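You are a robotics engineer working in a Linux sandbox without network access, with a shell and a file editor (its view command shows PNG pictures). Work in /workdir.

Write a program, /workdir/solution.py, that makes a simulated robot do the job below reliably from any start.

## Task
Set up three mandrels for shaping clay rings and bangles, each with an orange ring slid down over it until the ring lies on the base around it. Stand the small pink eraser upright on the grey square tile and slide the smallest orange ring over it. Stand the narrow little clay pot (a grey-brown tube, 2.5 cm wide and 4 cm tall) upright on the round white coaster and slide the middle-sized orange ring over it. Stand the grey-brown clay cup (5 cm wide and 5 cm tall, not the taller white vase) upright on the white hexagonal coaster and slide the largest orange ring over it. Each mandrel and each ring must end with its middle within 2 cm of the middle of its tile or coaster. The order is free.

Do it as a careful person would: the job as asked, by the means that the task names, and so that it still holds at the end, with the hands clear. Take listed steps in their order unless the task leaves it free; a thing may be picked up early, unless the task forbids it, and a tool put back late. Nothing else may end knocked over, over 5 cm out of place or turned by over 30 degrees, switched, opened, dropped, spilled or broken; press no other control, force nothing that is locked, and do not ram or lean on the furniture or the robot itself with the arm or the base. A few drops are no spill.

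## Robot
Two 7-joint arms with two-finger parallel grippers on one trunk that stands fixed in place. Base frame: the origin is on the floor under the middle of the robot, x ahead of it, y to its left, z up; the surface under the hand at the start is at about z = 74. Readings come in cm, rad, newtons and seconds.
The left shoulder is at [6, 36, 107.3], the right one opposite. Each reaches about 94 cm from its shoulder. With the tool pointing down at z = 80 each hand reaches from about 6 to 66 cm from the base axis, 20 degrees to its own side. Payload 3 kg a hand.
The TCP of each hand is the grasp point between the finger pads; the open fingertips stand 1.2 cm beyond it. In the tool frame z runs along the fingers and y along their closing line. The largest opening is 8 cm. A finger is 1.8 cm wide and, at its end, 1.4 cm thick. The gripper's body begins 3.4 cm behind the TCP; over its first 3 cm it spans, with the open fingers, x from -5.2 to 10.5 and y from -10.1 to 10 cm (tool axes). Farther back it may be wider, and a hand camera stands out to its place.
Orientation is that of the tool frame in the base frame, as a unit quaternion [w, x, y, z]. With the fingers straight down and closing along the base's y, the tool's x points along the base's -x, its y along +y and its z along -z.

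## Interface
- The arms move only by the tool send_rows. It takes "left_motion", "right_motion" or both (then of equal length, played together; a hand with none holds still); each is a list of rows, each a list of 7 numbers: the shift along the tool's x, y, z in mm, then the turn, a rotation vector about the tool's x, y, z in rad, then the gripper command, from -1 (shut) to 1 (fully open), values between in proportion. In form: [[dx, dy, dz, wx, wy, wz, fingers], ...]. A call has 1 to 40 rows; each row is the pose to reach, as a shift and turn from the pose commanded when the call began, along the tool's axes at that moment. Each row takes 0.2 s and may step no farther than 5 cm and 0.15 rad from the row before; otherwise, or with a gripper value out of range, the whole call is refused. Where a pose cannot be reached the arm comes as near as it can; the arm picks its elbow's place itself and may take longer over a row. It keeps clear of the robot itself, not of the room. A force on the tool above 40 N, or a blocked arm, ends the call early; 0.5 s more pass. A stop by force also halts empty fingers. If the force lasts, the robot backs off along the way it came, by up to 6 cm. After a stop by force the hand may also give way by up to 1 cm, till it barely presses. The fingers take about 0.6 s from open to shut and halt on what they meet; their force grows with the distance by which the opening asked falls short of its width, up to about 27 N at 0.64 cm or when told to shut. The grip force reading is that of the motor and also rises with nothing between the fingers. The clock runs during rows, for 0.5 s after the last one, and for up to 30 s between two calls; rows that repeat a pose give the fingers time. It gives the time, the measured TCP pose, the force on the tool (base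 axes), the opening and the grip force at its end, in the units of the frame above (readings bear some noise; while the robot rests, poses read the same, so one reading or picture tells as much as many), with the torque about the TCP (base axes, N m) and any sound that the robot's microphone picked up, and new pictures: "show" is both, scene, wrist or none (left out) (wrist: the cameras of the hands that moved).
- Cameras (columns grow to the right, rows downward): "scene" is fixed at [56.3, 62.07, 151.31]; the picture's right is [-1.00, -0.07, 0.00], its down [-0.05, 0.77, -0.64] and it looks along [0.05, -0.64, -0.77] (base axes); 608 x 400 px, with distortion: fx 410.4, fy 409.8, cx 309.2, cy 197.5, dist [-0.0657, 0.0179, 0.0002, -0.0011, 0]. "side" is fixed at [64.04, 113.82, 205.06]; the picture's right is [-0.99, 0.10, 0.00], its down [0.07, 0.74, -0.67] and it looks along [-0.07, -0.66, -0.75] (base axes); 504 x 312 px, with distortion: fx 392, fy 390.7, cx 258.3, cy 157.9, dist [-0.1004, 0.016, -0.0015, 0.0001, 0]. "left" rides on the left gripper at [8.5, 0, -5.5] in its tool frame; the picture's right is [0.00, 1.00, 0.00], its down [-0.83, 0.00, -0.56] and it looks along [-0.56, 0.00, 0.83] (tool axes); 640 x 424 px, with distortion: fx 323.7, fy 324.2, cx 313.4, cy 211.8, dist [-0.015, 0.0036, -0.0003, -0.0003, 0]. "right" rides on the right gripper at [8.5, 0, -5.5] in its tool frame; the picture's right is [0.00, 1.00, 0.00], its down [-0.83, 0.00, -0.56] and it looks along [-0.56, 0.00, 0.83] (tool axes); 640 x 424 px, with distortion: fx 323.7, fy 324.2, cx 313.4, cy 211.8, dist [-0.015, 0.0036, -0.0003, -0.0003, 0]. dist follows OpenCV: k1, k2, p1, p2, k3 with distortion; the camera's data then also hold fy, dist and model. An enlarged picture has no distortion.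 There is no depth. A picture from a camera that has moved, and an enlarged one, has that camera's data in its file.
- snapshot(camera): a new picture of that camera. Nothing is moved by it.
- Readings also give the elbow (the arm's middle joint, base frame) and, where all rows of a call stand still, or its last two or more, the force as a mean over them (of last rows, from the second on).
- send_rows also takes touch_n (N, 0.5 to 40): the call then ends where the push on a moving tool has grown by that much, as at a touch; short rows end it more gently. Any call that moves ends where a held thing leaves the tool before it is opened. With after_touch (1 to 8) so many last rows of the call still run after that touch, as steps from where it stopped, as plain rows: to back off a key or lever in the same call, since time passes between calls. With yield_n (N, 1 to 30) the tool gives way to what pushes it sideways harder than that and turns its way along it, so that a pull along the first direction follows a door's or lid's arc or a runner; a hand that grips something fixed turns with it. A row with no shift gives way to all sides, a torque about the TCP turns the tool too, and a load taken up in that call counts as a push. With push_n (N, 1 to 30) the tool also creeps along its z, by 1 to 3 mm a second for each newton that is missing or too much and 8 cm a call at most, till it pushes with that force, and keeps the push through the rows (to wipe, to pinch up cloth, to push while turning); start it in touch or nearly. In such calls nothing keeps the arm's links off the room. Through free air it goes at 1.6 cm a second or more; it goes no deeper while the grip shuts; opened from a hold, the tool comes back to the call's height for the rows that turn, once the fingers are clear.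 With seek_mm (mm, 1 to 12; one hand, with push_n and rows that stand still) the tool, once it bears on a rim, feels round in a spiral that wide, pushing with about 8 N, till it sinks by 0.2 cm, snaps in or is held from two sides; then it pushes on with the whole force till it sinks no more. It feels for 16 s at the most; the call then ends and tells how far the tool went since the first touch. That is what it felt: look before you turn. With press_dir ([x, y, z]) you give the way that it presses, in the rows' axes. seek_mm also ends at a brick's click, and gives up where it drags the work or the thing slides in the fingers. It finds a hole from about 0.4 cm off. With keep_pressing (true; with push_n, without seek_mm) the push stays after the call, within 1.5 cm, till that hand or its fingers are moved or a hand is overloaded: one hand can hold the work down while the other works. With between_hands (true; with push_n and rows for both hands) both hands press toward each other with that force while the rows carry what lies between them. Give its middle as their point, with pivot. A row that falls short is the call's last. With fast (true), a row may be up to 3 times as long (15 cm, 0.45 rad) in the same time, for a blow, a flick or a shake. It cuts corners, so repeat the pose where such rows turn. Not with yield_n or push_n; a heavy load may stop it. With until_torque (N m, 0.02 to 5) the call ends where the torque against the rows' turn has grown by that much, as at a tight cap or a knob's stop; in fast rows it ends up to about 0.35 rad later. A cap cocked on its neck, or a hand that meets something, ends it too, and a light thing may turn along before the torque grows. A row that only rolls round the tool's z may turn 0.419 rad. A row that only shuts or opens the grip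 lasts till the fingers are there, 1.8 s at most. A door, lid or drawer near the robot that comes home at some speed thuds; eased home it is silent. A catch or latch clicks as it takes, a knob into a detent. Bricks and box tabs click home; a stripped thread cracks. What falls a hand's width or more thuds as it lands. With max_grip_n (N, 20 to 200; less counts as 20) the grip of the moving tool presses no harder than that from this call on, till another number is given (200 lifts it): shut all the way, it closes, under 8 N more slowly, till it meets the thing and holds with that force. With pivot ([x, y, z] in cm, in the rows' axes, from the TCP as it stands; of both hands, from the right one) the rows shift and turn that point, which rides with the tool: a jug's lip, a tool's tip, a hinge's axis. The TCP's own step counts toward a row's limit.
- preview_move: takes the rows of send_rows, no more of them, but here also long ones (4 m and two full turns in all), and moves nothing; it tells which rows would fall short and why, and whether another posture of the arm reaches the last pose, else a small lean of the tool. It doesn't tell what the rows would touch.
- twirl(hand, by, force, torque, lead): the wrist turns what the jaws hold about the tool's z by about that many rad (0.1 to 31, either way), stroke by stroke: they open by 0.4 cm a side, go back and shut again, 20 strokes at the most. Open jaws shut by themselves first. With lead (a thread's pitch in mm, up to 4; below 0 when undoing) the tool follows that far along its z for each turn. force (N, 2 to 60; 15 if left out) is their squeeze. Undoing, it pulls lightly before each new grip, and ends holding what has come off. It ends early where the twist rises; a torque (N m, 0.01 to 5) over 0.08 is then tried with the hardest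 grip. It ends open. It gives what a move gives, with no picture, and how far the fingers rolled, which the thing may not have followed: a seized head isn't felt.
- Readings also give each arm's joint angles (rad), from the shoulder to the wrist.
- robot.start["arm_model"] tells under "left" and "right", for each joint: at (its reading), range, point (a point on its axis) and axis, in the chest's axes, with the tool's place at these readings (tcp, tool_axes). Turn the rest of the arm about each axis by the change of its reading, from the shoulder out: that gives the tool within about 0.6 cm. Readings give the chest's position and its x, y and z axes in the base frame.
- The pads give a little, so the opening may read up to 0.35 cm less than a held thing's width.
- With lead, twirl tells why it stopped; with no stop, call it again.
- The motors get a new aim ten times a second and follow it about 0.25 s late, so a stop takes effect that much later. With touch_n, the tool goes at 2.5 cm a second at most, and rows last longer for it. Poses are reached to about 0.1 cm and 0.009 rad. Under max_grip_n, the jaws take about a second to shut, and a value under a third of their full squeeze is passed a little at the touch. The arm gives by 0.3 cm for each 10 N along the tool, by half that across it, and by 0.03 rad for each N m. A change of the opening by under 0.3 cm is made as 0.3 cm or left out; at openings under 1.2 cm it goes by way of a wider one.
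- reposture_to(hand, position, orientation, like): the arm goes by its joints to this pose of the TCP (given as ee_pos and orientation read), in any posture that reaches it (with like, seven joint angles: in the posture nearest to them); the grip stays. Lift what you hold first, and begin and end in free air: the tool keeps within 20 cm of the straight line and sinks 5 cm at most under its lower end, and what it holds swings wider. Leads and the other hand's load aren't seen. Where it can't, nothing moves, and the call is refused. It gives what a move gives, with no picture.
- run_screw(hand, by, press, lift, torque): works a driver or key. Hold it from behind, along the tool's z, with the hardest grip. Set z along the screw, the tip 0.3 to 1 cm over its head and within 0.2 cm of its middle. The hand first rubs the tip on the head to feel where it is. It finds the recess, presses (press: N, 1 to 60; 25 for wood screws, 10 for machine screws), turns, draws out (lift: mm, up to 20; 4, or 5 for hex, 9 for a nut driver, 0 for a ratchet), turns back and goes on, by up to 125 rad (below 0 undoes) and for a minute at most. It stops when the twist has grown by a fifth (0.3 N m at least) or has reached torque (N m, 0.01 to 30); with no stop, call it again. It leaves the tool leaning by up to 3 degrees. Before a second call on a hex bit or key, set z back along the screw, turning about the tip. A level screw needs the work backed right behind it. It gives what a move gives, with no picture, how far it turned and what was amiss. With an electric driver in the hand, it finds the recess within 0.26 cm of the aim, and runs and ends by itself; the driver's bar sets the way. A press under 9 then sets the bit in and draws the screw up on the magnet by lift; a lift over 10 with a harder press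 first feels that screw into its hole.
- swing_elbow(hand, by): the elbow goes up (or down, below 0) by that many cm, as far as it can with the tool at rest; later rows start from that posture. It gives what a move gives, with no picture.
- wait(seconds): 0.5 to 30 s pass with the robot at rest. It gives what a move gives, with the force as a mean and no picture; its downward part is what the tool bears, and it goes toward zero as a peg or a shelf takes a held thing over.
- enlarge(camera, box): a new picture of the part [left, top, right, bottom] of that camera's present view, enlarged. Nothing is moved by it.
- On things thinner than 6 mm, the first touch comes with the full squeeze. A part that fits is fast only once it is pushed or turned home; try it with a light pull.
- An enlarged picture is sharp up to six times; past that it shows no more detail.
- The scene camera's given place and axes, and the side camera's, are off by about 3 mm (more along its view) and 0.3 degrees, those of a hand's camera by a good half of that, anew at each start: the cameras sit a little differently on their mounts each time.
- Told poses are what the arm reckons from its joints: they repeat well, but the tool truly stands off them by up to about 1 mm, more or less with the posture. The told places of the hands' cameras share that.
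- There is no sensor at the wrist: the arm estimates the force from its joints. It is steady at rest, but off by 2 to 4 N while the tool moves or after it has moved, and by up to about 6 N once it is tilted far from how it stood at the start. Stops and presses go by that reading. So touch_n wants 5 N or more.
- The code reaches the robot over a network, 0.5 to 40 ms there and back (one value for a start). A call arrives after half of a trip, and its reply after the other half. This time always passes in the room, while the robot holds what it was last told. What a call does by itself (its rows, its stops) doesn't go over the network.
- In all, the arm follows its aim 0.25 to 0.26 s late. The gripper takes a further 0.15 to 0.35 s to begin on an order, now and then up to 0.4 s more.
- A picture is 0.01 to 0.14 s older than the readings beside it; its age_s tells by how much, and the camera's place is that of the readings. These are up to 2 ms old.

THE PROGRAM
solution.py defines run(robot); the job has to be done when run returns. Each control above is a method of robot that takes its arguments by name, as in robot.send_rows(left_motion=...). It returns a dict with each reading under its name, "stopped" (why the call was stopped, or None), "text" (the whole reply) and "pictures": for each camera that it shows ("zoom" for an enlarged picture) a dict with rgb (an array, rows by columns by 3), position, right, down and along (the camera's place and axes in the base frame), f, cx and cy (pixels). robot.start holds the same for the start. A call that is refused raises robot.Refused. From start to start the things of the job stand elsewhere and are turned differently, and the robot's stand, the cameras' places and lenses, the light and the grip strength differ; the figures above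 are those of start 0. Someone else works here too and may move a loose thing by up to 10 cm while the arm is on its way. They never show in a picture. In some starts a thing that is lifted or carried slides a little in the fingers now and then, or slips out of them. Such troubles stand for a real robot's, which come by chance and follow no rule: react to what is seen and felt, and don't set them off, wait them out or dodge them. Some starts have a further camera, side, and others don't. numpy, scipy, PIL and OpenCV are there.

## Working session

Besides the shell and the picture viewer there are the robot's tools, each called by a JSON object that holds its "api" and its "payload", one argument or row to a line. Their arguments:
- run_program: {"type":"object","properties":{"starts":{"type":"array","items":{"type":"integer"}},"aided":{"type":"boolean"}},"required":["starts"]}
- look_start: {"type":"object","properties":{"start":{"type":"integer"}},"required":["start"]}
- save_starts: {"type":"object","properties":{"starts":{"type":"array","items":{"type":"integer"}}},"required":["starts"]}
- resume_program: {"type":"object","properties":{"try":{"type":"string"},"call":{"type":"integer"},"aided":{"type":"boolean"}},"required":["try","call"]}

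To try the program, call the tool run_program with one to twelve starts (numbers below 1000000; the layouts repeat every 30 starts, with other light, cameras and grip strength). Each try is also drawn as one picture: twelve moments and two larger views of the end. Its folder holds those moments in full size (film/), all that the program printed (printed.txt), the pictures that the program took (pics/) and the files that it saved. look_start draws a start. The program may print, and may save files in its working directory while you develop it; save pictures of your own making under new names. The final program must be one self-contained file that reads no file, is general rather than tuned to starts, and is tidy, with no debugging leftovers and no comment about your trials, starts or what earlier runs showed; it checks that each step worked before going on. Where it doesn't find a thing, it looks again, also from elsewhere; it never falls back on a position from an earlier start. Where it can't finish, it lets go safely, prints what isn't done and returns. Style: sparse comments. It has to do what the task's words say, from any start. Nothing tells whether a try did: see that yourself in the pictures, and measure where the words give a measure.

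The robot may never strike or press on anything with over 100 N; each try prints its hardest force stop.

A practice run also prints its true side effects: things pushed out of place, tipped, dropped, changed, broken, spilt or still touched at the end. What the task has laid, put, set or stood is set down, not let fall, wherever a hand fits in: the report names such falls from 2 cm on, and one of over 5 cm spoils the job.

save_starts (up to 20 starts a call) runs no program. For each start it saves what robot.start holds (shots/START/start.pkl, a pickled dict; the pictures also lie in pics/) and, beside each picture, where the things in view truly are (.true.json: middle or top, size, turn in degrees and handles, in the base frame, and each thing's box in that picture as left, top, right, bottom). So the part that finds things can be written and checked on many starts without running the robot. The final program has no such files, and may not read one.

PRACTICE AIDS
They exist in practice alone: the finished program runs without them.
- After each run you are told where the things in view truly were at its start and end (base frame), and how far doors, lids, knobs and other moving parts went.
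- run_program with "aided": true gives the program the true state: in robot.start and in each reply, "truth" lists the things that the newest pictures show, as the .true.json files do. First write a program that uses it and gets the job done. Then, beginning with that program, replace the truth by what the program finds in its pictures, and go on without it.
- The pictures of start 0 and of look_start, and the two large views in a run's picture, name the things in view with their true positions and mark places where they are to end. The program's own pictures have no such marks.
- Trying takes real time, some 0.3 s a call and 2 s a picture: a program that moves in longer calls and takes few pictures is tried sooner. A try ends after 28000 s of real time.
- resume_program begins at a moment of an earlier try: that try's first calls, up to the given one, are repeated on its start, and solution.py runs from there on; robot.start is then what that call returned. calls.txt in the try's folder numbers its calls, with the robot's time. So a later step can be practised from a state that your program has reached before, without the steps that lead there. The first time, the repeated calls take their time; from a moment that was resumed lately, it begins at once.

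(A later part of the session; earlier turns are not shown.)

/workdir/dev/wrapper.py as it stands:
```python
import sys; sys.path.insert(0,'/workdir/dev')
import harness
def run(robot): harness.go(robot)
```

View /workdir/runs/027_start518/film.png

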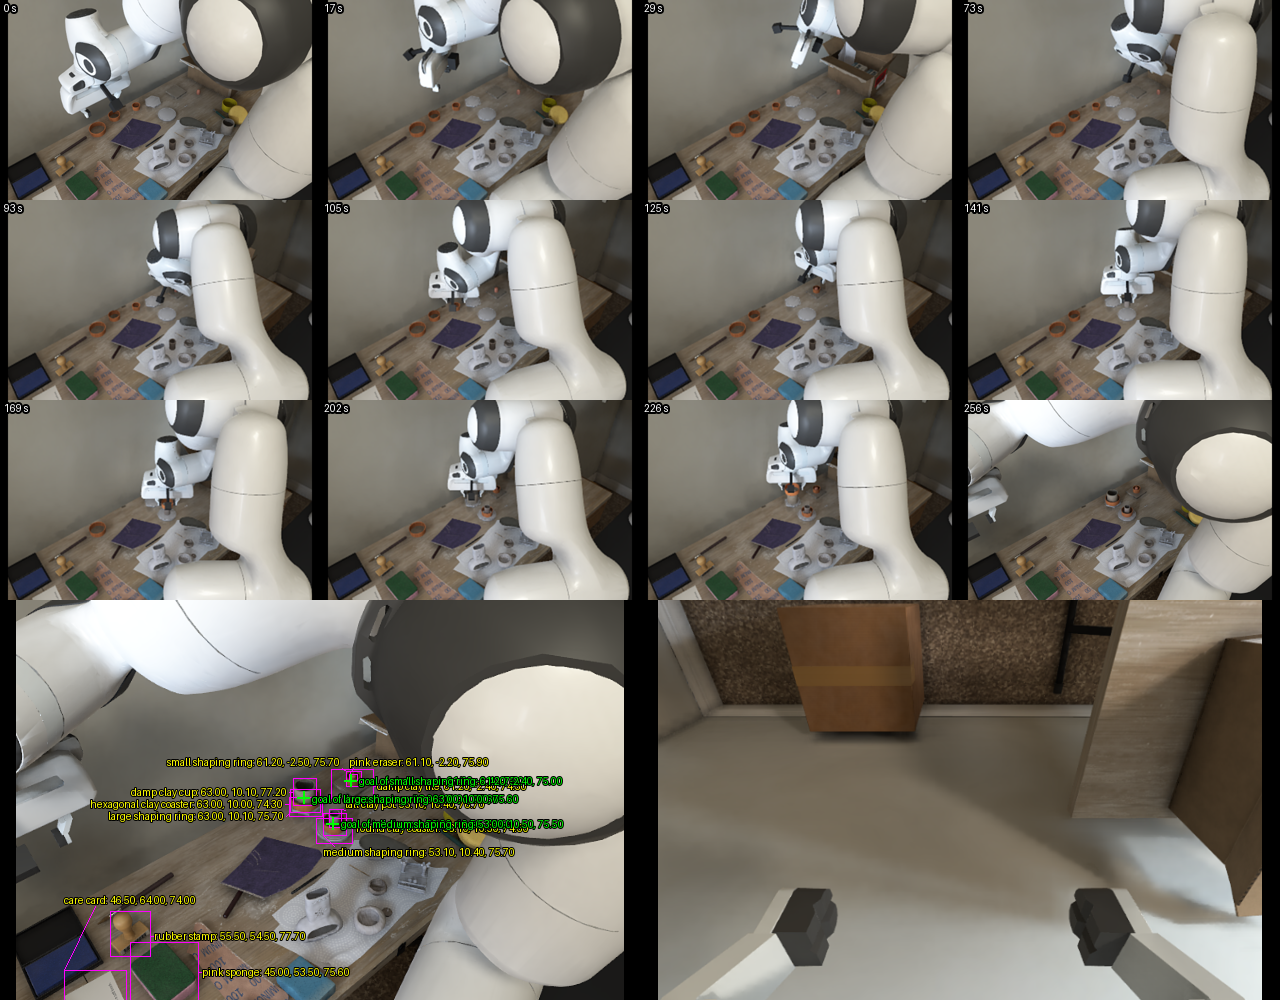

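```bash
cd /workdir; cp dev/wrapper.py solution.py; cat dev/lg.py; df -h /workdir | tail -1; du -sh runs
```

```text
import sys,re,os
for f in sys.argv[1:]:
    print('==',f)
    for l in open(f+'/log.txt'):
        l=l.rstrip(); m=re.search(r'ERR \[(.*?)\] tilt (\d+)/([\d.]+)',l); k=re.search(r'like (-?[\d.]+)',l)
        if m and 'MISS' not in l:
            e=[float(x) for x in m[1].split(',')]
            if (max(map(abs,e))<.4 or 'stale' in l) and abs(float(m[2])-float(m[3]))<8 and float(k[1])>.6 and ' dir ' not in l: continue
        if 'touch row' in l and not os.environ.get('V') or 'outlook' in l or 'untwist' in l or 'inspect' in l and 'FLAP' not in l: continue
        c=re.search(r'> (pick|put).*cost ([\d.]+)',l)
        if c and float(c[2])<5 and not os.environ.get('V'): continue
        print(re.sub(r'\s+',' ',l).replace(', ',',')[:190])
/dev/vda        252G  7.4G   74G  10% /
4.8G	runs
```

{"api": "run_program", "payload": {
  "starts": [518,521,527,505,502,523,517,515],
  "aided": true
}}

```text
start 518: the program ran to its end; ended at 258 s after 180 calls; force stops 0; side effects: none; picture: runs/028_start518/film.png
truly, at the start (base frame, cm): pink eraser middle [53.8, -9.3, 75.2], turned 77.0 degrees; damp clay tile middle [61.2, -2.4, 74.3], turned 4.0 degrees; small shaping ring middle [64.6, 17.9, 75.0], turned -116.0 degrees; tall clay pot middle [38.9, 20.4, 76.1], turned 71.0 degrees; round clay coaster middle [53.0, 10.5, 74.3], turned -90.0 degrees; medium shaping ring middle [66.0, 28.0, 75.0], turned -90.0 degrees; damp clay cup middle [31.0, -1.0, 76.6], turned -90.0 degrees; hexagonal clay coaster middle [63.0, 10.0, 74.3], turned -90.0 degrees; large shaping ring middle [64.0, 37.0, 75.0], turned -90.0 degrees;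 near side flap middle [53.9, -12.6, 87.1], turned to 78.0 degrees (shut -90.0, open 78.0); front end flap middle [41.8, -24.1, 89.2], turned to 22.0 degrees (shut -90.0, open 22.0); yellow slip cup middle [38.5, -12.1, 75.6], turned -90.0 degrees; ball stylus middle [52.1, 34.2, 74.5], turned -61.0 degrees; clay crumb middle [51.6, 0.3, 74.3], turned -50.0 degrees; cardboard box middle [54.9, -22.7, 80.2], turned -84.0 degrees; clay pack middle [47.8, -23.5, 77.4], turned -85.0 degrees
truly, at the end (base frame, cm): pink eraser middle [61.1, -2.2, 75.9], turned 77.0 degrees; damp clay tile middle [61.2, -2.4, 74.3], turned 4.0 degrees; small shaping ring middle [61.2, -2.5, 75.7], turned -156.0 degrees; tall clay pot middle [53.1, 10.4, 76.7], turned 61.0 degrees; round clay coaster middle [53.0, 10.5, 74.3], turned -90.0 degrees; medium shaping ring middle [53.0, 10.5, 75.7], turned -110.0 degrees; damp clay cup middle [63.0, 10.0, 77.2], turned -91.0 degrees; hexagonal clay coaster middle [63.0, 10.0, 74.3], turned -90.0 degrees; large shaping ring middle [63.1, 10.0, 75.7], turned -111.0 degrees; art brush middle [64.0, 75.6, 86.6], turned -72.0 degrees; art brush middle [65.0, 76.3, 86.6], turned -40.0 degrees; art brush middle [65.5, 77.9, 86.6], turned 8.0 degrees; art brush middle [64.8, 79.0, 86.4], turned 5.0 degrees; rubber stamp middle [55.5, 54.5, 77.7], turned -80.0 degrees; pink sponge middle [45.0, 53.5, 75.6]; care card middle [46.5, 64.0, 74.0], its own corners [[39.9, 60.6, 74.0], [52.6, 59.8, 74.0], [53.1, 67.3, 74.0], [40.4, 68.2, 74.0]], 100% lying open
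truly, parts that move: near side flap turns from -90 (shut) to 78 (open) degrees: 78 at the start, 78 to 78 on the way, 78 at the end; front end flap turns from -90 (shut) to 22 (open) degrees: 22 at the start, 22 to 22 on the way, 22 at the end; far side flap turns from -90 (shut) to 26 (open) degrees: 26 at the start, 26 to 26 on the way, 26 at the end; back end flap turns from -90 (shut) to 48 (open) degrees: 48 at the start, 48 to 48 on the way, 48 at the end

start 521: the program ran to its end; ended at 322 s after 215 calls; force stops 0; side effects: none; picture: runs/028_start521/film.png
truly, at the start (base frame, cm): pink eraser middle [59.2, -19.8, 75.2], turned 146.0 degrees; damp clay tile middle [67.1, -15.7, 74.3], turned -3.0 degrees; small shaping ring middle [65.1, 7.1, 75.0], turned 163.0 degrees; tall clay pot middle [41.1, 7.0, 76.1], turned 137.0 degrees; round clay coaster middle [54.4, 0.7, 74.3], turned -3.0 degrees; medium shaping ring middle [63.8, 18.9, 75.0], turned -79.0 degrees; damp clay cup middle [31.0, -11.0, 76.6], turned -90.0 degrees; hexagonal clay coaster middle [63.0, 0.0, 74.3], turned -90.0 degrees; large shaping ring middle [64.0, 27.0, 75.0], turned -90.0 degrees; back end flap middle [69.2, -31.1, 88.3], turned to 48.0 degrees (shut -90.0, open 48.0); near side flap middle [53.9, -22.6, 87.1], turned to 78.0 degrees (shut -90.0, open 78.0); packing paper middle [63.7, -34.2, 81.2], its own corners [[63.0, -28.4, 74.4], [61.1, -37.9, 74.4], [61.1, -38.0, 85.9], [63.5, -28.2, 86.8]], 11% lying open; far side flap middle [55.8, -40.7, 89.4], turned to 26.0 degrees (shut -90.0, open 26.0); ball stylus middle [52.1, 24.2, 74.5], turned -61.0 degrees; maroon paint brush middle [63.1, 39.9, 74.5], turned 96.0 degrees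; sandpaper middle [52.8, 16.9, 74.5], its own corners [[47.7, 22.5, 74.8], [49.0, 7.2, 74.0], [60.7, 12.7, 74.2], [55.3, 26.6, 75.5]], 100% lying open
truly, at the end (base frame, cm): pink eraser middle [66.3, -14.9, 75.9], turned -121.0 degrees; damp clay tile middle [67.1, -15.7, 74.3], turned -3.0 degrees; small shaping ring middle [66.4, -14.9, 75.7], turned 142.0 degrees; tall clay pot middle [54.3, 0.8, 76.7], turned 127.0 degrees; round clay coaster middle [54.4, 0.7, 74.3], turned -3.0 degrees; medium shaping ring middle [54.3, 0.7, 75.7], turned -159.0 degrees; damp clay cup middle [63.1, 0.0, 77.2], turned -90.0 degrees; hexagonal clay coaster middle [63.0, 0.0, 74.3], turned -90.0 degrees; large shaping ring middle [63.1, 0.0, 75.7], turned -70.0 degrees; far side flap middle [55.8, -40.7, 89.4], turned to 26.0 degrees (shut -90.0, open 26.0); front end flap middle [41.8, -34.1, 89.2], turned to 22.0 degrees (shut -90.0, open 22.0); care card middle [46.5, 54.0, 74.0], its own corners [[39.9, 50.6, 74.0], [52.6, 49.8, 74.0], [53.1, 57.3, 74.0], [40.4, 58.2, 74.0]], 100% lying open; ink pad middle [58.4, 55.5, 74.7], turned -90.0 degrees; rubber stamp middle [55.5, 44.5, 77.7], turned -80.0 degrees; pink sponge middle [45.0, 43.5, 75.6]; ink pad lid middle [65.7, 55.5, 74.5], turned to 180.0 degrees (shut 0.0, open 180.0)
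truly, parts that move: back end flap turns from -90 (shut) to 48 (open) degrees: 48 at the start, 48 to 48 on the way, 48 at the end; near side flap turns from -90 (shut) to 78 (open) degrees: 78 at the start, 78 to 78 on the way, 78 at the end; far side flap turns from -90 (shut) to 26 (open) degrees: 26 at the start, 26 to 26 on the way, 26 at the end; front end flap turns from -90 (shut) to 22 (open) degrees: 22 at the start, 22 to 22 on the way, 22 at the end; ink pad lid turns from 0 (shut) to 180 (open) degrees: 180 at the start, 180 to 180 on the way, 180 at the end
Trying again: the fingers missed the pink eraser.

start 527: the program ran to its end; ended at 266 s after 181 calls; force stops 0; side effects: none; picture: runs/028_start527/film.png
truly, at the start (base frame, cm): pink eraser middle [55.1, -20.2, 75.2], turned 57.0 degrees; damp clay tile middle [66.4, -15.8, 74.3], turned 146.0 degrees; small shaping ring middle [68.0, 9.7, 75.0], turned 20.0 degrees; tall clay pot middle [48.9, 9.9, 76.1], turned -6.0 degrees; round clay coaster middle [58.0, 0.5, 74.3], turned -90.0 degrees; medium shaping ring middle [69.3, 18.1, 75.0], turned -130.0 degrees; damp clay cup middle [40.0, -30.9, 76.5], turned 157.0 degrees; hexagonal clay coaster middle [68.3, 2.2, 74.3], turned -3.0 degrees; large shaping ring middle [69.0, 27.0, 75.0], turned -90.0 degrees; front end flap middle [46.8, -34.1, 89.2], turned to 22.0 degrees (shut -90.0, open 22.0); near side flap middle [58.9, -22.6, 87.1], turned to 78.0 degrees (shut -90.0, open 78.0); far side flap middle [60.8, -40.7, 89.4], turned to 26.0 degrees (shut -90.0, open 26.0); clay pack middle [52.8, -33.5, 77.4], turned -85.0 degrees; yellow slip cup middle [43.5, -22.1, 75.6], turned -90.0 degrees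; cardboard box middle [59.9, -32.7, 80.2], turned -84.0 degrees; round sponge middle [37.1, -19.7, 76.6]
truly, at the end (base frame, cm): pink eraser middle [66.5, -14.6, 75.9], turned 76.0 degrees; damp clay tile middle [66.4, -15.8, 74.3], turned 146.0 degrees; small shaping ring middle [66.5, -14.9, 75.7], turned 10.0 degrees; tall clay pot middle [58.0, 0.5, 76.7], turned -36.0 degrees; round clay coaster middle [58.0, 0.5, 74.3], turned -90.0 degrees; medium shaping ring middle [57.9, 0.5, 75.7], turned 160.0 degrees; damp clay cup middle [68.5, 2.1, 77.2], turned 147.0 degrees; hexagonal clay coaster middle [68.3, 2.2, 74.3], turned -3.0 degrees; large shaping ring middle [68.5, 2.0, 75.7], turned -111.0 degrees; art brush middle [69.0, 65.6, 86.6], turned -72.0 degrees; art brush middle [70.0, 66.2, 86.6], turned -40.0 degrees; art brush middle [69.8, 69.0, 86.4], turned 5.0 degrees; art brush middle [70.5, 67.9, 86.6], turned 8.0 degrees; far side flap middle [60.8, -40.7, 89.4], turned to 26.0 degrees (shut -90.0, open 26.0); clay roller middle [40.5, 63.0, 76.5], turned -90.0 degrees; front end flap middle [46.8, -34.1, 89.2], turned to 22.0 degrees (shut -90.0, open 22.0)
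truly, parts that move: front end flap turns from -90 (shut) to 22 (open) degrees: 22 at the start, 22 to 22 on the way, 22 at the end; near side flap turns from -90 (shut) to 78 (open) degrees: 78 at the start, 78 to 78 on the way, 78 at the end; far side flap turns from -90 (shut) to 26 (open) degrees: 26 at the start, 26 to 26 on the way, 26 at the end; back end flap turns from -90 (shut) to 48 (open) degrees: 48 at the start, 48 to 48 on the way, 48 at the end

start 505: the program ran to its end; ended at 341 s after 228 calls; force stops 0; side effects: none; picture: runs/028_start505/film.png
truly, at the start (base frame, cm): pink eraser middle [72.7, -10.7, 75.2], turned -17.0 degrees; damp clay tile middle [63.9, -13.3, 74.3], turned -42.0 degrees; small shaping ring middle [68.9, -4.5, 75.0], turned -24.0 degrees; tall clay pot middle [45.3, 14.6, 76.1], turned 6.0 degrees; round clay coaster middle [58.0, 5.5, 74.3], turned -90.0 degrees; medium shaping ring middle [71.8, 21.6, 75.0], turned 14.0 degrees; damp clay cup middle [35.5, -25.4, 76.5], turned -55.0 degrees; hexagonal clay coaster middle [67.1, 4.8, 74.3], turned -3.0 degrees; large shaping ring middle [69.0, 32.0, 75.0], turned -90.0 degrees; near side flap middle [58.9, -17.6, 87.1], turned to 78.0 degrees (shut -90.0, open 78.0); front end flap middle [46.8, -29.1, 89.2], turned to 22.0 degrees (shut -90.0, open 22.0); back end flap middle [74.2, -26.1, 88.3], turned to 48.0 degrees (shut -90.0, open 48.0); far side flap middle [60.8, -35.7, 89.4], turned to 26.0 degrees (shut -90.0, open 26.0); cardboard box middle [59.9, -27.7, 80.2], turned -84.0 degrees; packing paper middle [68.7, -29.2, 81.2], its own corners [[68.0, -23.4, 74.4], [66.1, -32.9, 74.4], [66.1, -33.0, 85.9], [68.5, -23.2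, 86.8]], 11% lying open; clay pack middle [61.1, -27.5, 77.4], turned -83.0 degrees
truly, at the end (base frame, cm): pink eraser middle [64.0, -12.0, 75.9], turned -87.0 degrees; damp clay tile middle [63.9, -13.3, 74.3], turned -42.0 degrees; small shaping ring middle [64.1, -12.4, 75.7], turned -4.0 degrees; tall clay pot middle [58.0, 5.4, 76.7], turned -3.0 degrees; round clay coaster middle [58.1, 5.5, 74.3], turned -90.0 degrees; medium shaping ring middle [58.0, 5.5, 75.7], turned -16.0 degrees; damp clay cup middle [67.2, 4.6, 77.2], turned -75.0 degrees; hexagonal clay coaster middle [67.1, 4.8, 74.3], turned -3.0 degrees; large shaping ring middle [67.5, 4.6, 75.7], turned -120.0 degrees; art brush middle [69.0, 70.6, 86.6], turned -72.0 degrees; art brush middle [70.0, 71.2, 86.6], turned -40.0 degrees; art brush middle [70.5, 72.9, 86.6], turned 8.0 degrees; art brush middle [69.8, 74.0, 86.4], turned 5.0 degrees; clay roller middle [40.5, 68.0, 76.5], turned -90.0 degrees; care card middle [51.5, 59.0, 74.0], its own corners [[44.9, 55.6, 74.0], [57.6, 54.8, 74.0], [58.1, 62.3, 74.0], [45.4, 63.2, 74.0]], 100% lying open; far side flap middle [60.8, -35.7, 89.4], turned to 26.0 degrees (shut -90.0, open 26.0)
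truly, parts that move: near side flap turns from -90 (shut) to 78 (open) degrees: 78 at the start, 78 to 78 on the way, 78 at the end; front end flap turns from -90 (shut) to 22 (open) degrees: 22 at the start, 22 to 22 on the way, 22 at the end; back end flap turns from -90 (shut) to 48 (open) degrees: 48 at the start, 48 to 48 on the way, 48 at the end; far side flap turns from -90 (shut) to 26 (open) degrees: 26 at the start, 26 to 26 on the way, 26 at the end

start 502: the program ran to its end; ended at 279 s after 187 calls; force stops 0; side effects: none; picture: runs/028_start502/film.png
truly, at the start (base frame, cm): pink eraser middle [54.8, -15.0, 75.2], turned -180.0 degrees; damp clay tile middle [64.6, -18.0, 74.3], turned 54.0 degrees; small shaping ring middle [68.1, 11.6, 75.0], turned 144.0 degrees; tall clay pot middle [46.9, 7.4, 76.1], turned 108.0 degrees; round clay coaster middle [58.0, 0.5, 74.3], turned -90.0 degrees; medium shaping ring middle [71.9, 19.3, 75.0], turned -167.0 degrees; damp clay cup middle [36.0, -11.0, 76.6], turned -90.0 degrees; hexagonal clay coaster middle [71.6, -4.3, 74.3], turned 88.0 degrees; large shaping ring middle [69.0, 27.0, 75.0], turned -90.0 degrees; near side flap middle [58.9, -22.6, 87.1], turned to 78.0 degrees (shut -90.0, open 78.0); far side flap middle [60.8, -40.7, 89.4], turned to 26.0 degrees (shut -90.0, open 26.0); back end flap middle [74.2, -31.1, 88.3], turned to 48.0 degrees (shut -90.0, open 48.0); packing paper middle [68.7, -34.2, 81.2], its own corners [[68.0, -28.4, 74.4], [66.1, -37.9, 74.4], [66.1, -38.0, 85.9], [68.5, -28.2, 86.8]], 11% lying open; cardboard box middle [59.9, -32.7, 80.2], turned -84.0 degrees; clay pack middle [61.1, -32.5, 77.4], turned -83.0 degrees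; clay pack middle [52.8, -33.5, 77.4], turned -85.0 degrees
truly, at the end (base frame, cm): pink eraser middle [64.6, -16.7, 75.9], turned -180.0 degrees; damp clay tile middle [64.7, -18.1, 74.3], turned 54.0 degrees; small shaping ring middle [64.6, -17.1, 75.7], turned 135.0 degrees; tall clay pot middle [58.0, 0.5, 76.7], turned 98.0 degrees; round clay coaster middle [58.0, 0.5, 74.3], turned -90.0 degrees; medium shaping ring middle [57.9, 0.5, 75.7], turned -177.0 degrees; damp clay cup middle [71.4, -4.3, 77.2], turned -70.0 degrees; hexagonal clay coaster middle [71.6, -4.3, 74.3], turned 88.0 degrees; large shaping ring middle [71.4, -4.3, 75.7], turned -70.0 degrees; art brush middle [69.0, 65.6, 86.6], turned -72.0 degrees; art brush middle [70.0, 66.2, 86.6], turned -40.0 degrees; art brush middle [69.8, 69.0, 86.4], turned 5.0 degrees; art brush middle [70.5, 67.9, 86.6], turned 8.0 degrees; far side flap middle [60.8, -40.7, 89.4], turned to 26.0 degrees (shut -90.0, open 26.0); clay roller middle [40.5, 63.0, 76.5], turned -90.0 degrees; front end flap middle [46.8, -34.1, 89.2], turned to 22.0 degrees (shut -90.0, open 22.0)
truly, parts that move: near side flap turns from -90 (shut) to 78 (open) degrees: 78 at the start, 78 to 78 on the way, 78 at the end; far side flap turns from -90 (shut) to 26 (open) degrees: 26 at the start, 26 to 26 on the way, 26 at the end; back end flap turns from -90 (shut) to 48 (open) degrees: 48 at the start, 48 to 48 on the way, 48 at the end; front end flap turns from -90 (shut) to 22 (open) degrees: 22 at the start, 22 to 22 on the way, 22 at the end

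start 523: the program ran to its end; ended at 328 s after 222 calls; force stops 0; side effects: none; picture: runs/028_start523/film.png
truly, at the start (base frame, cm): pink eraser middle [36.1, -33.4, 75.2], turned 16.0 degrees; damp clay tile middle [60.5, -16.0, 74.3], turned 80.0 degrees; small shaping ring middle [61.1, 4.0, 75.0], turned -155.0 degrees; tall clay pot middle [44.3, 6.7, 76.1], turned 173.0 degrees; round clay coaster middle [53.0, 0.5, 74.3], turned -90.0 degrees; medium shaping ring middle [67.3, 6.5, 75.0], turned 94.0 degrees; damp clay cup middle [48.8, -16.3, 76.5], turned -100.0 degrees; hexagonal clay coaster middle [66.7, -3.9, 74.3], turned 99.0 degrees; large shaping ring middle [64.7, 19.4, 75.0], turned -76.0 degrees; far side flap middle [55.8, -40.7, 89.4], turned to 26.0 degrees (shut -90.0, open 26.0); near side flap middle [53.9, -22.6, 87.1], turned to 78.0 degrees (shut -90.0, open 78.0); front end flap middle [41.8, -34.1, 89.2], turned to 22.0 degrees (shut -90.0, open 22.0); back end flap middle [69.2, -31.0, 88.3], turned to 48.0 degrees (shut -90.0, open 48.0); packing paper middle [63.7, -34.2, 81.2], its own corners [[63.0, -28.4, 74.4], [61.1, -37.9, 74.4], [61.1, -38.0, 85.9], [63.5, -28.2, 86.8]], 11% lying open; cardboard box middle [54.9, -32.7, 80.2], turned -84.0 degrees; clay pack middle [56.1, -32.5, 77.4], turned -83.0 degrees
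truly, at the end (base frame, cm): pink eraser middle [60.5, -14.8, 75.9], turned -54.0 degrees; damp clay tile middle [60.5, -16.0, 74.3], turned 80.0 degrees; small shaping ring middle [60.6, -15.0, 75.7], turned -115.0 degrees; tall clay pot middle [53.2, 0.6, 76.7], turned 171.0 degrees; round clay coaster middle [53.0, 0.5, 74.3], turned -90.0 degrees; medium shaping ring middle [53.3, 0.7, 75.7], turned -26.0 degrees; damp clay cup middle [66.8, -3.9, 77.2], turned 0.0 degrees; hexagonal clay coaster middle [66.7, -3.9, 74.3], turned 99.0 degrees; large shaping ring middle [66.9, -3.8, 75.7], turned -76.0 degrees; art brush middle [64.0, 65.7, 86.6], turned -72.0 degrees; art brush middle [65.0, 66.3, 86.6], turned -40.0 degrees; art brush middle [64.8, 69.0, 86.4], turned 5.0 degrees; art brush middle [65.5, 68.0, 86.6], turned 8.0 degrees; far side flap middle [55.8, -40.7, 89.4], turned to 26.0 degrees (shut -90.0, open 26.0); brush jar middle [63.3, 67.6, 81.5], turned -90.0 degrees; wooden modelling spatula middle [46.5, 63.3, 74.2], turned 0.0 degrees
truly, parts that move: far side flap turns from -90 (shut) to 26 (open) degrees: 26 at the start, 26 to 26 on the way, 26 at the end; near side flap turns from -90 (shut) to 78 (open) degrees: 78 at the start, 78 to 78 on the way, 78 at the end; front end flap turns from -90 (shut) to 22 (open) degrees: 22 at the start, 22 to 22 on the way, 22 at the end; back end flap turns from -90 (shut) to 48 (open) degrees: 48 at the start, 48 to 48 on the way, 48 at the end
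Trying again: the hand was stopped on its way.

start 517: the program ran to its end; ended at 377 s after 251 calls; force stops 0; side effects: none; picture: runs/028_start517/film.png
truly, at the start (base frame, cm): pink eraser middle [53.5, -33.5, 75.2], turned -33.0 degrees; damp clay tile middle [67.1, -10.3, 74.3], turned -109.0 degrees; small shaping ring middle [81.6, -8.0, 75.0], turned 130.0 degrees; tall clay pot middle [55.8, 14.6, 76.1], turned 96.0 degrees; round clay coaster middle [68.0, 5.5, 74.3], turned -90.0 degrees; medium shaping ring middle [82.4, 16.5, 75.0], turned 87.0 degrees; damp clay cup middle [42.2, -5.6, 76.5], turned -6.0 degrees; hexagonal clay coaster middle [81.4, 0.8, 74.3], turned 173.0 degrees; large shaping ring middle [81.6, 29.6, 75.0], turned -137.0 degrees; front end flap middle [56.8, -29.1, 89.2], turned to 22.0 degrees (shut -90.0, open 22.0); near side flap middle [68.9, -17.6, 87.1], turned to 78.0 degrees (shut -90.0, open 78.0); far side flap middle [70.8, -35.7, 89.4], turned to 26.0 degrees (shut -90.0, open 26.0); back end flap middle [84.2, -26.0, 88.3], turned to 48.0 degrees (shut -90.0, open 48.0); clay pack middle [62.8, -28.4, 77.4], turned -85.0 degrees; cardboard box middle [69.9, -27.7, 80.2], turned -84.0 degrees; clay chiminea middle [51.5, 23.5, 79.2], turned -106.0 degrees
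truly, at the end (base frame, cm): pink eraser middle [67.2, -10.1, 75.9], turned 108.0 degrees; damp clay tile middle [67.2, -10.3, 74.3], turned -109.0 degrees; small shaping ring middle [67.3, -10.3, 75.7], turned 57.0 degrees; tall clay pot middle [67.9, 5.7, 76.7], turned 76.0 degrees; round clay coaster middle [68.1, 5.5, 74.3], turned -90.0 degrees; medium shaping ring middle [67.9, 5.8, 75.7], turned 67.0 degrees; damp clay cup middle [81.3, 1.0, 77.2], turned 74.0 degrees; hexagonal clay coaster middle [81.4, 0.8, 74.3], turned 173.0 degrees; large shaping ring middle [81.2, 1.0, 75.7], turned -135.0 degrees; clay roller middle [50.5, 68.0, 76.5], turned -90.0 degrees; lump of soft clay middle [42.0, 68.5, 76.6]; canvas board middle [44.5, 68.0, 74.6], turned -90.0 degrees; care card middle [61.5, 59.0, 74.0], its own corners [[54.9, 55.7, 74.0], [67.6, 54.8, 74.0], [68.1, 62.3, 74.0], [55.4, 63.2, 74.0]], 100% lying open; pink sponge middle [60.0, 48.5, 75.6]; wooden modelling spatula middle [61.5, 68.3, 74.2], turned 0.0 degrees; art brush middle [79.0, 70.7, 86.6], turned -72.0 degrees
truly, parts that move: front end flap turns from -90 (shut) to 22 (open) degrees: 22 at the start, 22 to 22 on the way, 22 at the end; near side flap turns from -90 (shut) to 78 (open) degrees: 78 at the start, 78 to 78 on the way, 78 at the end; far side flap turns from -90 (shut) to 26 (open) degrees: 26 at the start, 26 to 26 on the way, 26 at the end; back end flap turns from -90 (shut) to 48 (open) degrees: 48 at the start, 48 to 48 on the way, 48 at the end

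start 515: the program ran to its end; ended at 294 s after 202 calls; force stops 0; side effects: none; picture: runs/028_start515/film.png
truly, at the start (base frame, cm): pink eraser middle [68.3, -12.7, 75.2], turned 0.0 degrees; damp clay tile middle [57.3, -13.6, 74.3], turned -68.0 degrees; small shaping ring middle [68.3, 10.4, 75.0], turned 162.0 degrees; tall clay pot middle [28.3, 19.8, 76.1], turned -87.0 degrees; round clay coaster middle [53.0, 0.5, 74.3], turned -90.0 degrees; medium shaping ring middle [66.3, 19.4, 75.0], turned 68.0 degrees; damp clay cup middle [31.0, -11.0, 76.6], turned -90.0 degrees; hexagonal clay coaster middle [63.0, 0.0, 74.3], turned -90.0 degrees; large shaping ring middle [64.0, 27.0, 75.0], turned -90.0 degrees; near side flap middle [53.9, -22.6, 87.1], turned to 78.0 degrees (shut -90.0, open 78.0); back end flap middle [69.2, -31.1, 88.3], turned to 48.0 degrees (shut -90.0, open 48.0); rubber stamp middle [55.5, 44.5, 77.7], turned -80.0 degrees; ball stylus middle [52.1, 24.2, 74.5], turned -61.0 degrees; pink sponge middle [45.0, 43.5, 75.6]; far side flap middle [55.8, -40.7, 89.4], turned to 26.0 degrees (shut -90.0, open 26.0); maroon paint brush middle [63.1, 39.9, 74.5], turned 96.0 degrees
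truly, at the end (base frame, cm): pink eraser middle [57.3, -13.6, 75.9], turned -50.0 degrees; damp clay tile middle [57.3, -13.6, 74.3], turned -68.0 degrees; small shaping ring middle [57.4, -13.8, 75.7], turned 102.0 degrees; tall clay pot middle [53.1, 0.5, 76.7], turned -156.0 degrees; round clay coaster middle [53.0, 0.5, 74.3], turned -90.0 degrees; medium shaping ring middle [53.0, 0.5, 75.7], turned 58.0 degrees; damp clay cup middle [63.0, 0.0, 77.2], turned -90.0 degrees; hexagonal clay coaster middle [63.0, -0.1, 74.3], turned -90.0 degrees; large shaping ring middle [63.0, 0.0, 75.7], turned -130.0 degrees; art brush middle [64.0, 65.6, 86.6], turned -72.0 degrees; art brush middle [65.0, 66.3, 86.6], turned -40.0 degrees; art brush middle [65.5, 67.9, 86.6], turned 8.0 degrees; art brush middle [64.8, 69.0, 86.4], turned 5.0 degrees; far side flap middle [55.8, -40.7, 89.4], turned to 26.0 degrees (shut -90.0, open 26.0); brush jar middle [63.3, 67.6, 81.5], turned -90.0 degrees; wooden modelling spatula middle [46.5, 63.3, 74.2], turned 0.0 degrees
truly, parts that move: near side flap turns from -90 (shut) to 78 (open) degrees: 78 at the start, 78 to 78 on the way, 78 at the end; back end flap turns from -90 (shut) to 48 (open) degrees: 48 at the start, 48 to 48 on the way, 48 at the end; far side flap turns from -90 (shut) to 26 (open) degrees: 26 at the start, 26 to 26 on the way, 26 at the end; front end flap turns from -90 (shut) to 22 (open) degrees: 22 at the start, 22 to 22 on the way, 22 at the end
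```

```bash
cd /workdir; python3 dev/lg.py runs/028_start{521,523,517,505,502}; V=1 python3 dev/lg.py runs/028_start518; cat runs/028_start518/calls.txt | head -3
```

```text
== runs/028_start521
[0 0s] > survey
[38 37s] > pick eraser left [59.18,-19.57,75.84,-100.0,-34.0] aside 5 cost 27.5
[51 89s] PRINT Trying again: the fingers missed the pink eraser.
[52 92s] > look_round [59.14,-19.77,75.2]
[55 96s] TRUTH MOVED eraser [59.2,-19.8,75.2] -> [57.0,-13.5,75.2] tilt 0 yaw 146.0 159.0
[60 101s] > pick eraser right [57.07,-13.3,75.84,50.0,34.0] aside 3 cost 5.7
[76 130s] load [-0.23,0.04,0.64] up 34 w 1.48 like 0.60 ERR [0.02,0.02,-0.1] tilt 0/1
[77 131s] > put goal(tile,None,[-0.78,0.78]) right [66.28,-14.6,76.6,130.0,37.5] aside 5 cost 5.3
[98 160s] > put goal(tile,eraser,[0.0,0.0]) right [66.23,-14.62,76.48,120.0,38.0] aside 3 cost 9.6
[209 311s] > leave
[215 322s] END
== runs/028_start523
[0 0s] > survey
[38 34s] > pick eraser left [35.96,-33.34,75.88,-20.0,-17.0] aside 3 cost 12.6
[50 84s] load [0.06,-0.01,0.66] up -17 w 1.46 like 0.49 ERR [0.02,0.02,0.0] tilt 0/0
[98 153s] send_rows put {} stopped in row 5 (left hand): the held thing left the tool; the commanded pose is now the measured one
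[98 153s] PRINT Trying again: the hand was stopped on its way.
[98 153s] > look_round [48.59,3.64,79.78,-34.55,0.22]
[216 317s] > leave
[222 328s] END
== runs/028_start517
[0 0s] > survey
[38 36s] > pick eraser right [53.27,-33.6,75.85,60.0,-30.0] aside 6 cost 7.4
[49 84s] load [0.18,-0.03,0.64] up -30 w 1.46 like 0.32 ERR [0.03,-0.01,0.0] tilt 0/0
[95 148s] > pick small right [81.47,-7.87,75.79,140.0,34.0] aside 5 cost 9.0
[167 256s] load [-0.13,0.01,1.21] up 1 w 2.48 like 0.59 ERR [-0.0,-0.04,-0.15] tilt 2/4
[245 365s] find hex 1 None MISS like 0.19 ERR [-0.01,0.01,0.05] tilt 0/0
[245 365s] > leave
[251 377s] END
== runs/028_start505
[0 0s] > survey
[37 34s] > pick eraser right [72.57,-10.48,75.84,130.0,34.0] aside 5 cost 18.5
[74 123s] load [0.21,0.03,0.62] up -34 w 1.51 like 0.38 ERR [0.0,-0.24,0.0] tilt 0/0
[78 128s] find tile 1 tile@[63.83,-13.26,74.35] like 0.37 ERR [-0.07,0.04,0.05] tilt 0/0
[116 185s] load [0.27,0.07,0.8] up -36 w 3.25 like 0.56 ERR [0.06,-0.05,0.01] tilt 2/0
[117 186s] > put goal(tile,eraser,[0.0,0.0]) left [63.83,-11.95,76.61,-80.0,-40.0] aside 3 cost 16.2
[121 191s] load [0.48,-0.0,0.69] up -38 w 3.25 like 0.60 ERR [-0.04,0.16,-0.07] tilt 2/6
[142 221s] load [0.21,0.01,0.88] up 4 w 2.43 like 0.43 ERR [-0.15,0.03,0.21] tilt 0/4
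[144 224s] load [0.21,0.01,0.88] up 4 w 2.43 like 0.50 ERR [-0.19,0.01,0.19] tilt 0/4
[147 227s] load [0.21,0.01,0.88] up 4 w 2.42 like 0.48 ERR [-0.22,0.11,0.3] tilt 0/4
[186 282s] load [0.01,0.04,1.59] up -0 w 4.79 like 0.55 ERR [-0.09,0.03,-0.08] tilt 0/0
[188 284s] load [0.01,0.04,1.59] up -0 w 4.79 like 0.57 ERR [-0.08,0.07,-0.1] tilt 0/0
[191 287s] load [0.01,0.04,1.59] up -0 w 4.79 like 0.59 ERR [0.01,0.03,-0.03] tilt 0/0
[207 308s] load [0.18,0.03,1.24] up 2 w 6.23 like 0.46 ERR [-0.1,0.02,-0.01] tilt 2/0
[223 331s] > leave
[228 341s] END
== runs/028_start502
[0 0s] > survey
[50 82s] > put goal(tile,None,[0.0,1.1]) left [64.28,-16.78,76.54,-90.0,-36.0] aside 3 cost 6.1
[53 86s] find tile 1 tile@[64.53,-17.85,74.35] like 0.51 ERR [-0.07,0.15,0.05] tilt 0/0
[70 114s] > put goal(tile,eraser,[0.0,0.0]) left [64.54,-16.66,76.65,-80.0,-39.0] aside 3 cost 14.1
[95 149s] load [-0.0,0.0,1.23] up 0 w 2.48 like 0.58 ERR [-0.06,-0.0,-0.1] tilt 0/1
[183 270s] > leave
[187 279s] END
== runs/028_start518
[0 0s] > survey
[39 36s] > pick eraser left [53.69,-9.13,75.84,-80.0,-34.0] aside 5 cost 10.1
[51 85s] > put goal(tile,None,[0.0,0.0]) left [61.14,-2.14,76.73,-80.0,-31.5] aside 0 cost 2.3
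[57 93s] touch row 6 6
[61 96s] > pick small left [64.57,17.91,75.85,-40.0,-9.0] aside 0 cost 0.6
[71 109s] > put goal(tile,eraser,[0.0,0.0]) left [61.08,-2.38,76.56,-80.0,-9.0] aside 0 cost 1.0
[83 125s] > pick pot left [38.92,20.3,77.19,-30.0,12.0] aside 0 cost 1.1
[92 138s] > put goal(round,None,[0.0,0.0]) left [53.01,10.45,77.87,-40.0,12.0] aside 0 cost 0.2
[99 147s] touch row 6 6
[103 151s] > pick middle left [66.04,27.86,75.85,-20.0,0.0] aside 0 cost 0.4
[112 162s] > put goal(round,pot,[0.0,0.0]) left [52.98,10.51,76.52,-40.0,0.0] aside 0 cost 0.0
[120 175s] touch row 18 18
[124 179s] > pick cup left [30.96,-1.13,78.05,-40.0,0.0] aside 0 cost 0.3
[133 191s] > put goal(hex,None,[0.0,0.0]) left [62.96,10.07,78.85,-40.0,-0.5] aside 0 cost 0.0
[146 207s] > pick large left [63.99,36.77,76.1,-20.0,0.0] aside 0 cost 0.2
[155 219s] > put goal(hex,cup,[0.0,0.0]) left [62.94,10.03,76.8,-40.0,0.0] aside 0 cost 0.0
[175 248s] > leave
[180 258s] END
1 2.1 s send_rows
2 2.1 s snapshot
3 2.1 s snapshot
```

```bash
cd /workdir; python3 - <<'EOF'
a=[l.split() for l in open('runs/027_start518/calls.txt')]; b=[l.split() for l in open('runs/028_start518/calls.txt')]
pa=pb=0
for x,y in zip(a,b):
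    da,db=float(x[1])-pa,float(y[1])-pb; pa,pb=float(x[1]),float(y[1])
    if abs(da-db)>.25 or x[3]!=y[3]: print(x,y,round(da,1),round(db,1))
EOF
ls runs/027_start518/pics | head -100 | tr '\n' ' '; V=1 python3 dev/lg.py runs/028_start5{21,23,17,05,02,15,27} | grep touch | cut -d' ' -f3- | tr '\n' ';'
```

```text
['1', '1.8', 's', 'send_rows'] ['1', '2.1', 's', 'send_rows'] 1.8 2.1
['49', '83.2', 's', 'send_rows'] ['49', '83.4', 's', 'send_rows'] 1.1 1.6
['59', '94.5', 's', 'send_rows'] ['59', '94.5', 's', 'send_rows'] 1.6 1.2
['69', '108.9', 's', 'send_rows'] ['69', '108.2', 's', 'send_rows'] 1.7 1.1
['81', '123.2', 's', 'send_rows'] ['81', '123.0', 's', 'send_rows'] 1.2 1.6
['84', '128.3', 's', 'send_rows'] ['84', '128.6', 's', 'send_rows'] 3.1 3.6
['85', '129.8', 's', 'send_rows'] ['85', '130.4', 's', 'send_rows'] 1.5 1.8
['104', '152.3', 's', 'send_rows'] ['104', '153.3', 's', 'send_rows'] 2.3 2.6
['147', '208.2', 's', 'send_rows'] ['147', '209.6', 's', 'send_rows'] 2.8 2.5
['156', '219.8', 's', 'send_rows'] ['156', '222.3', 's', 'send_rows'] 2.4 3.0
['157', '221.5', 's', 'send_rows'] ['157', '224.8', 's', 'send_rows'] 1.7 2.5
['165', '232.9', 's', 'send_rows'] ['165', '236.4', 's', 'send_rows'] 1.2 1.7
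['176', '247.9', 's', 'send_rows'] ['176', '251.1', 's', 'send_rows'] 3.7 3.0
['179', '253.9', 's', 'reposture_to'] ['179', '256.2', 's', 'reposture_to'] 2.4 1.7
000_left.json 000_left.png 000_right.json 000_right.png 000_scene.json 000_scene.png 000_side.json 000_side.png 002_left.json 002_left.png 003_right.json 003_right.png 005_left.json 005_left.png 006_right.json 006_right.png 008_left.json 008_left.png 010_right.json 010_right.png 012_left.json 012_left.png 013_right.json 013_right.png 015_left.json 015_left.png 016_right.json 016_right.png 018_left.json 018_left.png 019_right.json 019_right.png 028_left.json 028_left.png 029_right.json 029_right.png 032_left.json 032_left.png 033_right.json 033_right.png 037_left.json 037_left.png 038_right.json 038_right.png 053_left.json 053_left.png 055_left.json 055_left.png 059_left.json 059_left.png 063_left.json 063_left.png 065_left.json 065_left.png 069_left.json 069_left.png 072_left.json 072_left.png 077_left.json 077_left.png 080_left.json 080_left.png 083_left.json 083_left.png 089_left.json 089_left.png 091_left.json 091_left.png 095_left.json 095_left.png 099_left.json 099_left.png 102_left.json 102_left.png 105_left.json 105_left.png 108_left.json 108_left.png 113_left.json 113_left.png 115_left.json 115_left.png 118_left.json 118_left.png 122_left.json 122_left.png 125_left.json 125_left.png 127_left.json 127_left.png 131_left.json 131_left.png 136_left.json 136_left.png 139_left.json 139_left.png 142_left.json 142_left.png 145_left.json 145_left.png touch row 6 6;touch row 12 13;touch row 18 18;touch row 21 21;touch row 5 6;touch row 18 18;touch row 5 6;touch row 6 6;touch row 6 6;touch row 6 6;touch row 13 13;touch row 6 6;touch row 18 18;touch row 6 6;touch row 21 21;touch row 17 18;touch row 6 6;touch row 13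 13;touch row 6 6;touch row 18 18;
```

```bash
cd /workdir; cat > solution.py <<'EOF'
def run(robot):
    s = robot.start
    print(s.get('stopped'), [l[:200] for l in s.get('text', '').split('\n') if 'stop' in l], s['left_ee_pos'], s['left_force'], s['left_width'])
EOF
sed -n '45,62p;76,82p' runs/027_start518/calls.txt | tr '\n' ';'
```

```text
45 75.3 s snapshot;46 77.4 s send_rows;47 77.5 s snapshot;48 82.1 s send_rows;49 83.2 s send_rows;50 83.2 s snapshot;51 85.0 s send_rows;52 87.3 s send_rows;53 87.3 s snapshot;54 90.0 s send_rows;55 90.0 s snapshot;56 91.1 s send_rows;57 92.8 s send_rows;58 92.9 s snapshot;59 94.5 s send_rows;60 96.2 s send_rows;61 96.3 s snapshot;62 99.3 s send_rows;76 117.6 s send_rows;77 117.7 s snapshot;78 118.7 s send_rows;79 122.0 s send_rows;80 122.0 s snapshot;81 123.2 s send_rows;82 125.2 s send_rows;
```

{"api": "resume_program", "payload": {
  "try": "027_start518",
  "call": 100
}}

```text
start 518: the program ran to its end; ended at 147 s after 0 calls; force stops 1, the hardest at 40 N; side effects: tall pot is still touched; picture: runs/029_start518/film.png
truly, at the start (base frame, cm): pink eraser middle [53.8, -9.3, 75.2], turned 77.0 degrees; damp clay tile middle [61.2, -2.4, 74.3], turned 4.0 degrees; small shaping ring middle [64.6, 17.9, 75.0], turned -116.0 degrees; tall clay pot middle [38.9, 20.4, 76.1], turned 71.0 degrees; round clay coaster middle [53.0, 10.5, 74.3], turned -90.0 degrees; medium shaping ring middle [66.0, 28.0, 75.0], turned -90.0 degrees; damp clay cup middle [31.0, -1.0, 76.6], turned -90.0 degrees; hexagonal clay coaster middle [63.0, 10.0, 74.3], turned -90.0 degrees; large shaping ring middle [64.0, 37.0, 75.0], turned -90.0 degrees; near side flap middle [53.9, -12.6, 87.1], turned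 to 78.0 degrees (shut -90.0, open 78.0); front end flap middle [41.8, -24.1, 89.2], turned to 22.0 degrees (shut -90.0, open 22.0); yellow slip cup middle [38.5, -12.1, 75.6], turned -90.0 degrees; ball stylus middle [52.1, 34.2, 74.5], turned -61.0 degrees; clay crumb middle [51.6, 0.3, 74.3], turned -50.0 degrees; cardboard box middle [54.9, -22.7, 80.2], turned -84.0 degrees; clay pack middle [47.8, -23.5, 77.4], turned -85.0 degrees
truly, at the end (base frame, cm): damp clay tile middle [61.2, -2.4, 74.3], turned 4.0 degrees; small shaping ring middle [61.2, -2.5, 75.7], turned -156.0 degrees; tall clay pot middle [53.1, 10.4, 76.7], turned 61.0 degrees; round clay coaster middle [53.0, 10.5, 74.3], turned -90.0 degrees; medium shaping ring middle [66.0, 28.0, 75.0], turned -90.0 degrees; damp clay cup middle [31.0, -1.0, 76.6], turned -90.0 degrees; hexagonal clay coaster middle [63.0, 10.0, 74.3], turned -90.0 degrees; large shaping ring middle [64.0, 37.0, 75.0], turned -90.0 degrees; clay crumb middle [51.7, 1.2, 74.2], turned -90.0 degrees; clay crumb middle [51.6, 0.3, 74.3], turned -50.0 degrees; steel pottery rib middle [42.5, 6.1, 74.1], turned -90.0 degrees; toothpick middle [41.5, 14.3, 74.2], turned -168.0 degrees; clay coil middle [40.8, 9.0, 74.5], turned -132.0 degrees; steel modelling tool middle [45.6, 23.1, 74.3], turned 91.0 degrees; sandpaper middle [52.8, 26.9, 74.5], its own corners [[47.7, 32.5, 74.8], [49.0, 17.2, 74.0], [60.7, 22.7, 74.2], [55.3, 36.6, 75.5]], 100% lying open; small clay dish middle [36.0, 14.7, 74.7], turned -90.0 degrees
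truly, parts that move: near side flap turns from -90 (shut) to 78 (open) degrees: 78 at the start, 78 to 78 on the way, 78 at the end; front end flap turns from -90 (shut) to 22 (open) degrees: 22 at the start, 22 to 22 on the way, 22 at the end; far side flap turns from -90 (shut) to 26 (open) degrees: 26 at the start, 26 to 26 on the way, 26 at the end; back end flap turns from -90 (shut) to 48 (open) degrees: 48 at the start, 48 to 48 on the way, 48 at the end
None [] [53.13, 10.38, 77.76] [-1.3, 0.0, 6.3] 2.42
```

{"api": "resume_program", "payload": {
  "try": "027_start518",
  "call": 57
}}

```text
start 518: the program ran to its end; ended at 93 s after 0 calls; force stops 1, the hardest at 40 N; side effects: pink cap is still touched; picture: runs/030_start518/film.png
truly, at the start (base frame, cm): pink eraser middle [53.8, -9.3, 75.2], turned 77.0 degrees; damp clay tile middle [61.2, -2.4, 74.3], turned 4.0 degrees; small shaping ring middle [64.6, 17.9, 75.0], turned -116.0 degrees; tall clay pot middle [38.9, 20.4, 76.1], turned 71.0 degrees; round clay coaster middle [53.0, 10.5, 74.3], turned -90.0 degrees; medium shaping ring middle [66.0, 28.0, 75.0], turned -90.0 degrees; damp clay cup middle [31.0, -1.0, 76.6], turned -90.0 degrees; hexagonal clay coaster middle [63.0, 10.0, 74.3], turned -90.0 degrees; large shaping ring middle [64.0, 37.0, 75.0], turned -90.0 degrees; near side flap middle [53.9, -12.6, 87.1], turned to 78.0 degrees (shut -90.0, open 78.0); front end flap middle [41.8, -24.1, 89.2], turned to 22.0 degrees (shut -90.0, open 22.0); yellow slip cup middle [38.5, -12.1, 75.6], turned -90.0 degrees; ball stylus middle [52.1, 34.2, 74.5], turned -61.0 degrees; clay crumb middle [51.6, 0.3, 74.3], turned -50.0 degrees; cardboard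 box middle [54.9, -22.7, 80.2], turned -84.0 degrees; clay pack middle [47.8, -23.5, 77.4], turned -85.0 degrees
truly, at the end (base frame, cm): pink eraser middle [61.1, -2.4, 76.0], turned 95.0 degrees; damp clay tile middle [61.2, -2.4, 74.3], turned 4.0 degrees; small shaping ring middle [64.6, 17.9, 75.0], turned -116.0 degrees; tall clay pot middle [38.9, 20.4, 76.1], turned 71.0 degrees; round clay coaster middle [53.0, 10.5, 74.3], turned -90.0 degrees; medium shaping ring middle [66.0, 28.0, 75.0], turned -90.0 degrees; damp clay cup middle [31.0, -1.0, 76.6], turned -90.0 degrees; hexagonal clay coaster middle [63.0, 10.0, 74.3], turned -90.0 degrees; large shaping ring middle [64.0, 37.0, 75.0], turned -90.0 degrees; near side flap middle [53.9, -12.6, 87.1], turned to 78.0 degrees (shut -90.0, open 78.0); steel pottery rib middle [42.5, 6.1, 74.1], turned -90.0 degrees; cardboard box middle [54.9, -22.7, 80.2], turned -84.0 degrees; packing paper middle [63.7, -24.2, 81.2], its own corners [[63.0, -18.4, 74.4], [61.1, -27.9, 74.4], [61.1, -28.0, 85.9], [63.5, -18.2, 86.8]], 11% lying open; clay coil middle [40.8, 9.0, 74.5], turned -132.0 degrees; back end flap middle [69.2, -21.1, 88.3], turned to 48.0 degrees (shut -90.0, open 48.0); yellow slip cup middle [38.5, -12.1, 75.6], turned -90.0 degrees
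truly, parts that move: near side flap turns from -90 (shut) to 78 (open) degrees: 78 at the start, 78 to 78 on the way, 78 at the end; front end flap turns from -90 (shut) to 22 (open) degrees: 22 at the start, 22 to 22 on the way, 22 at the end; far side flap turns from -90 (shut) to 26 (open) degrees: 26 at the start, 26 to 26 on the way, 26 at the end; back end flap turns from -90 (shut) to 48 (open) degrees: 48 at the start, 48 to 48 on the way, 48 at the end
None ['stops so far: 1, the hardest at 40 N'] [61.06, -2.16, 76.68] [0.2, 0.0, 3.9] 1.43
```

```bash
cd /workdir; sed -n '94,102p' runs/027_start518/calls.txt | tr '\n' ';'
```

```text
94 141.1 s send_rows;95 141.1 s snapshot;96 143.8 s send_rows;97 143.8 s snapshot;98 144.8 s send_rows;99 146.6 s send_rows;100 146.6 s snapshot;101 148.3 s send_rows;102 150.0 s send_rows;
```

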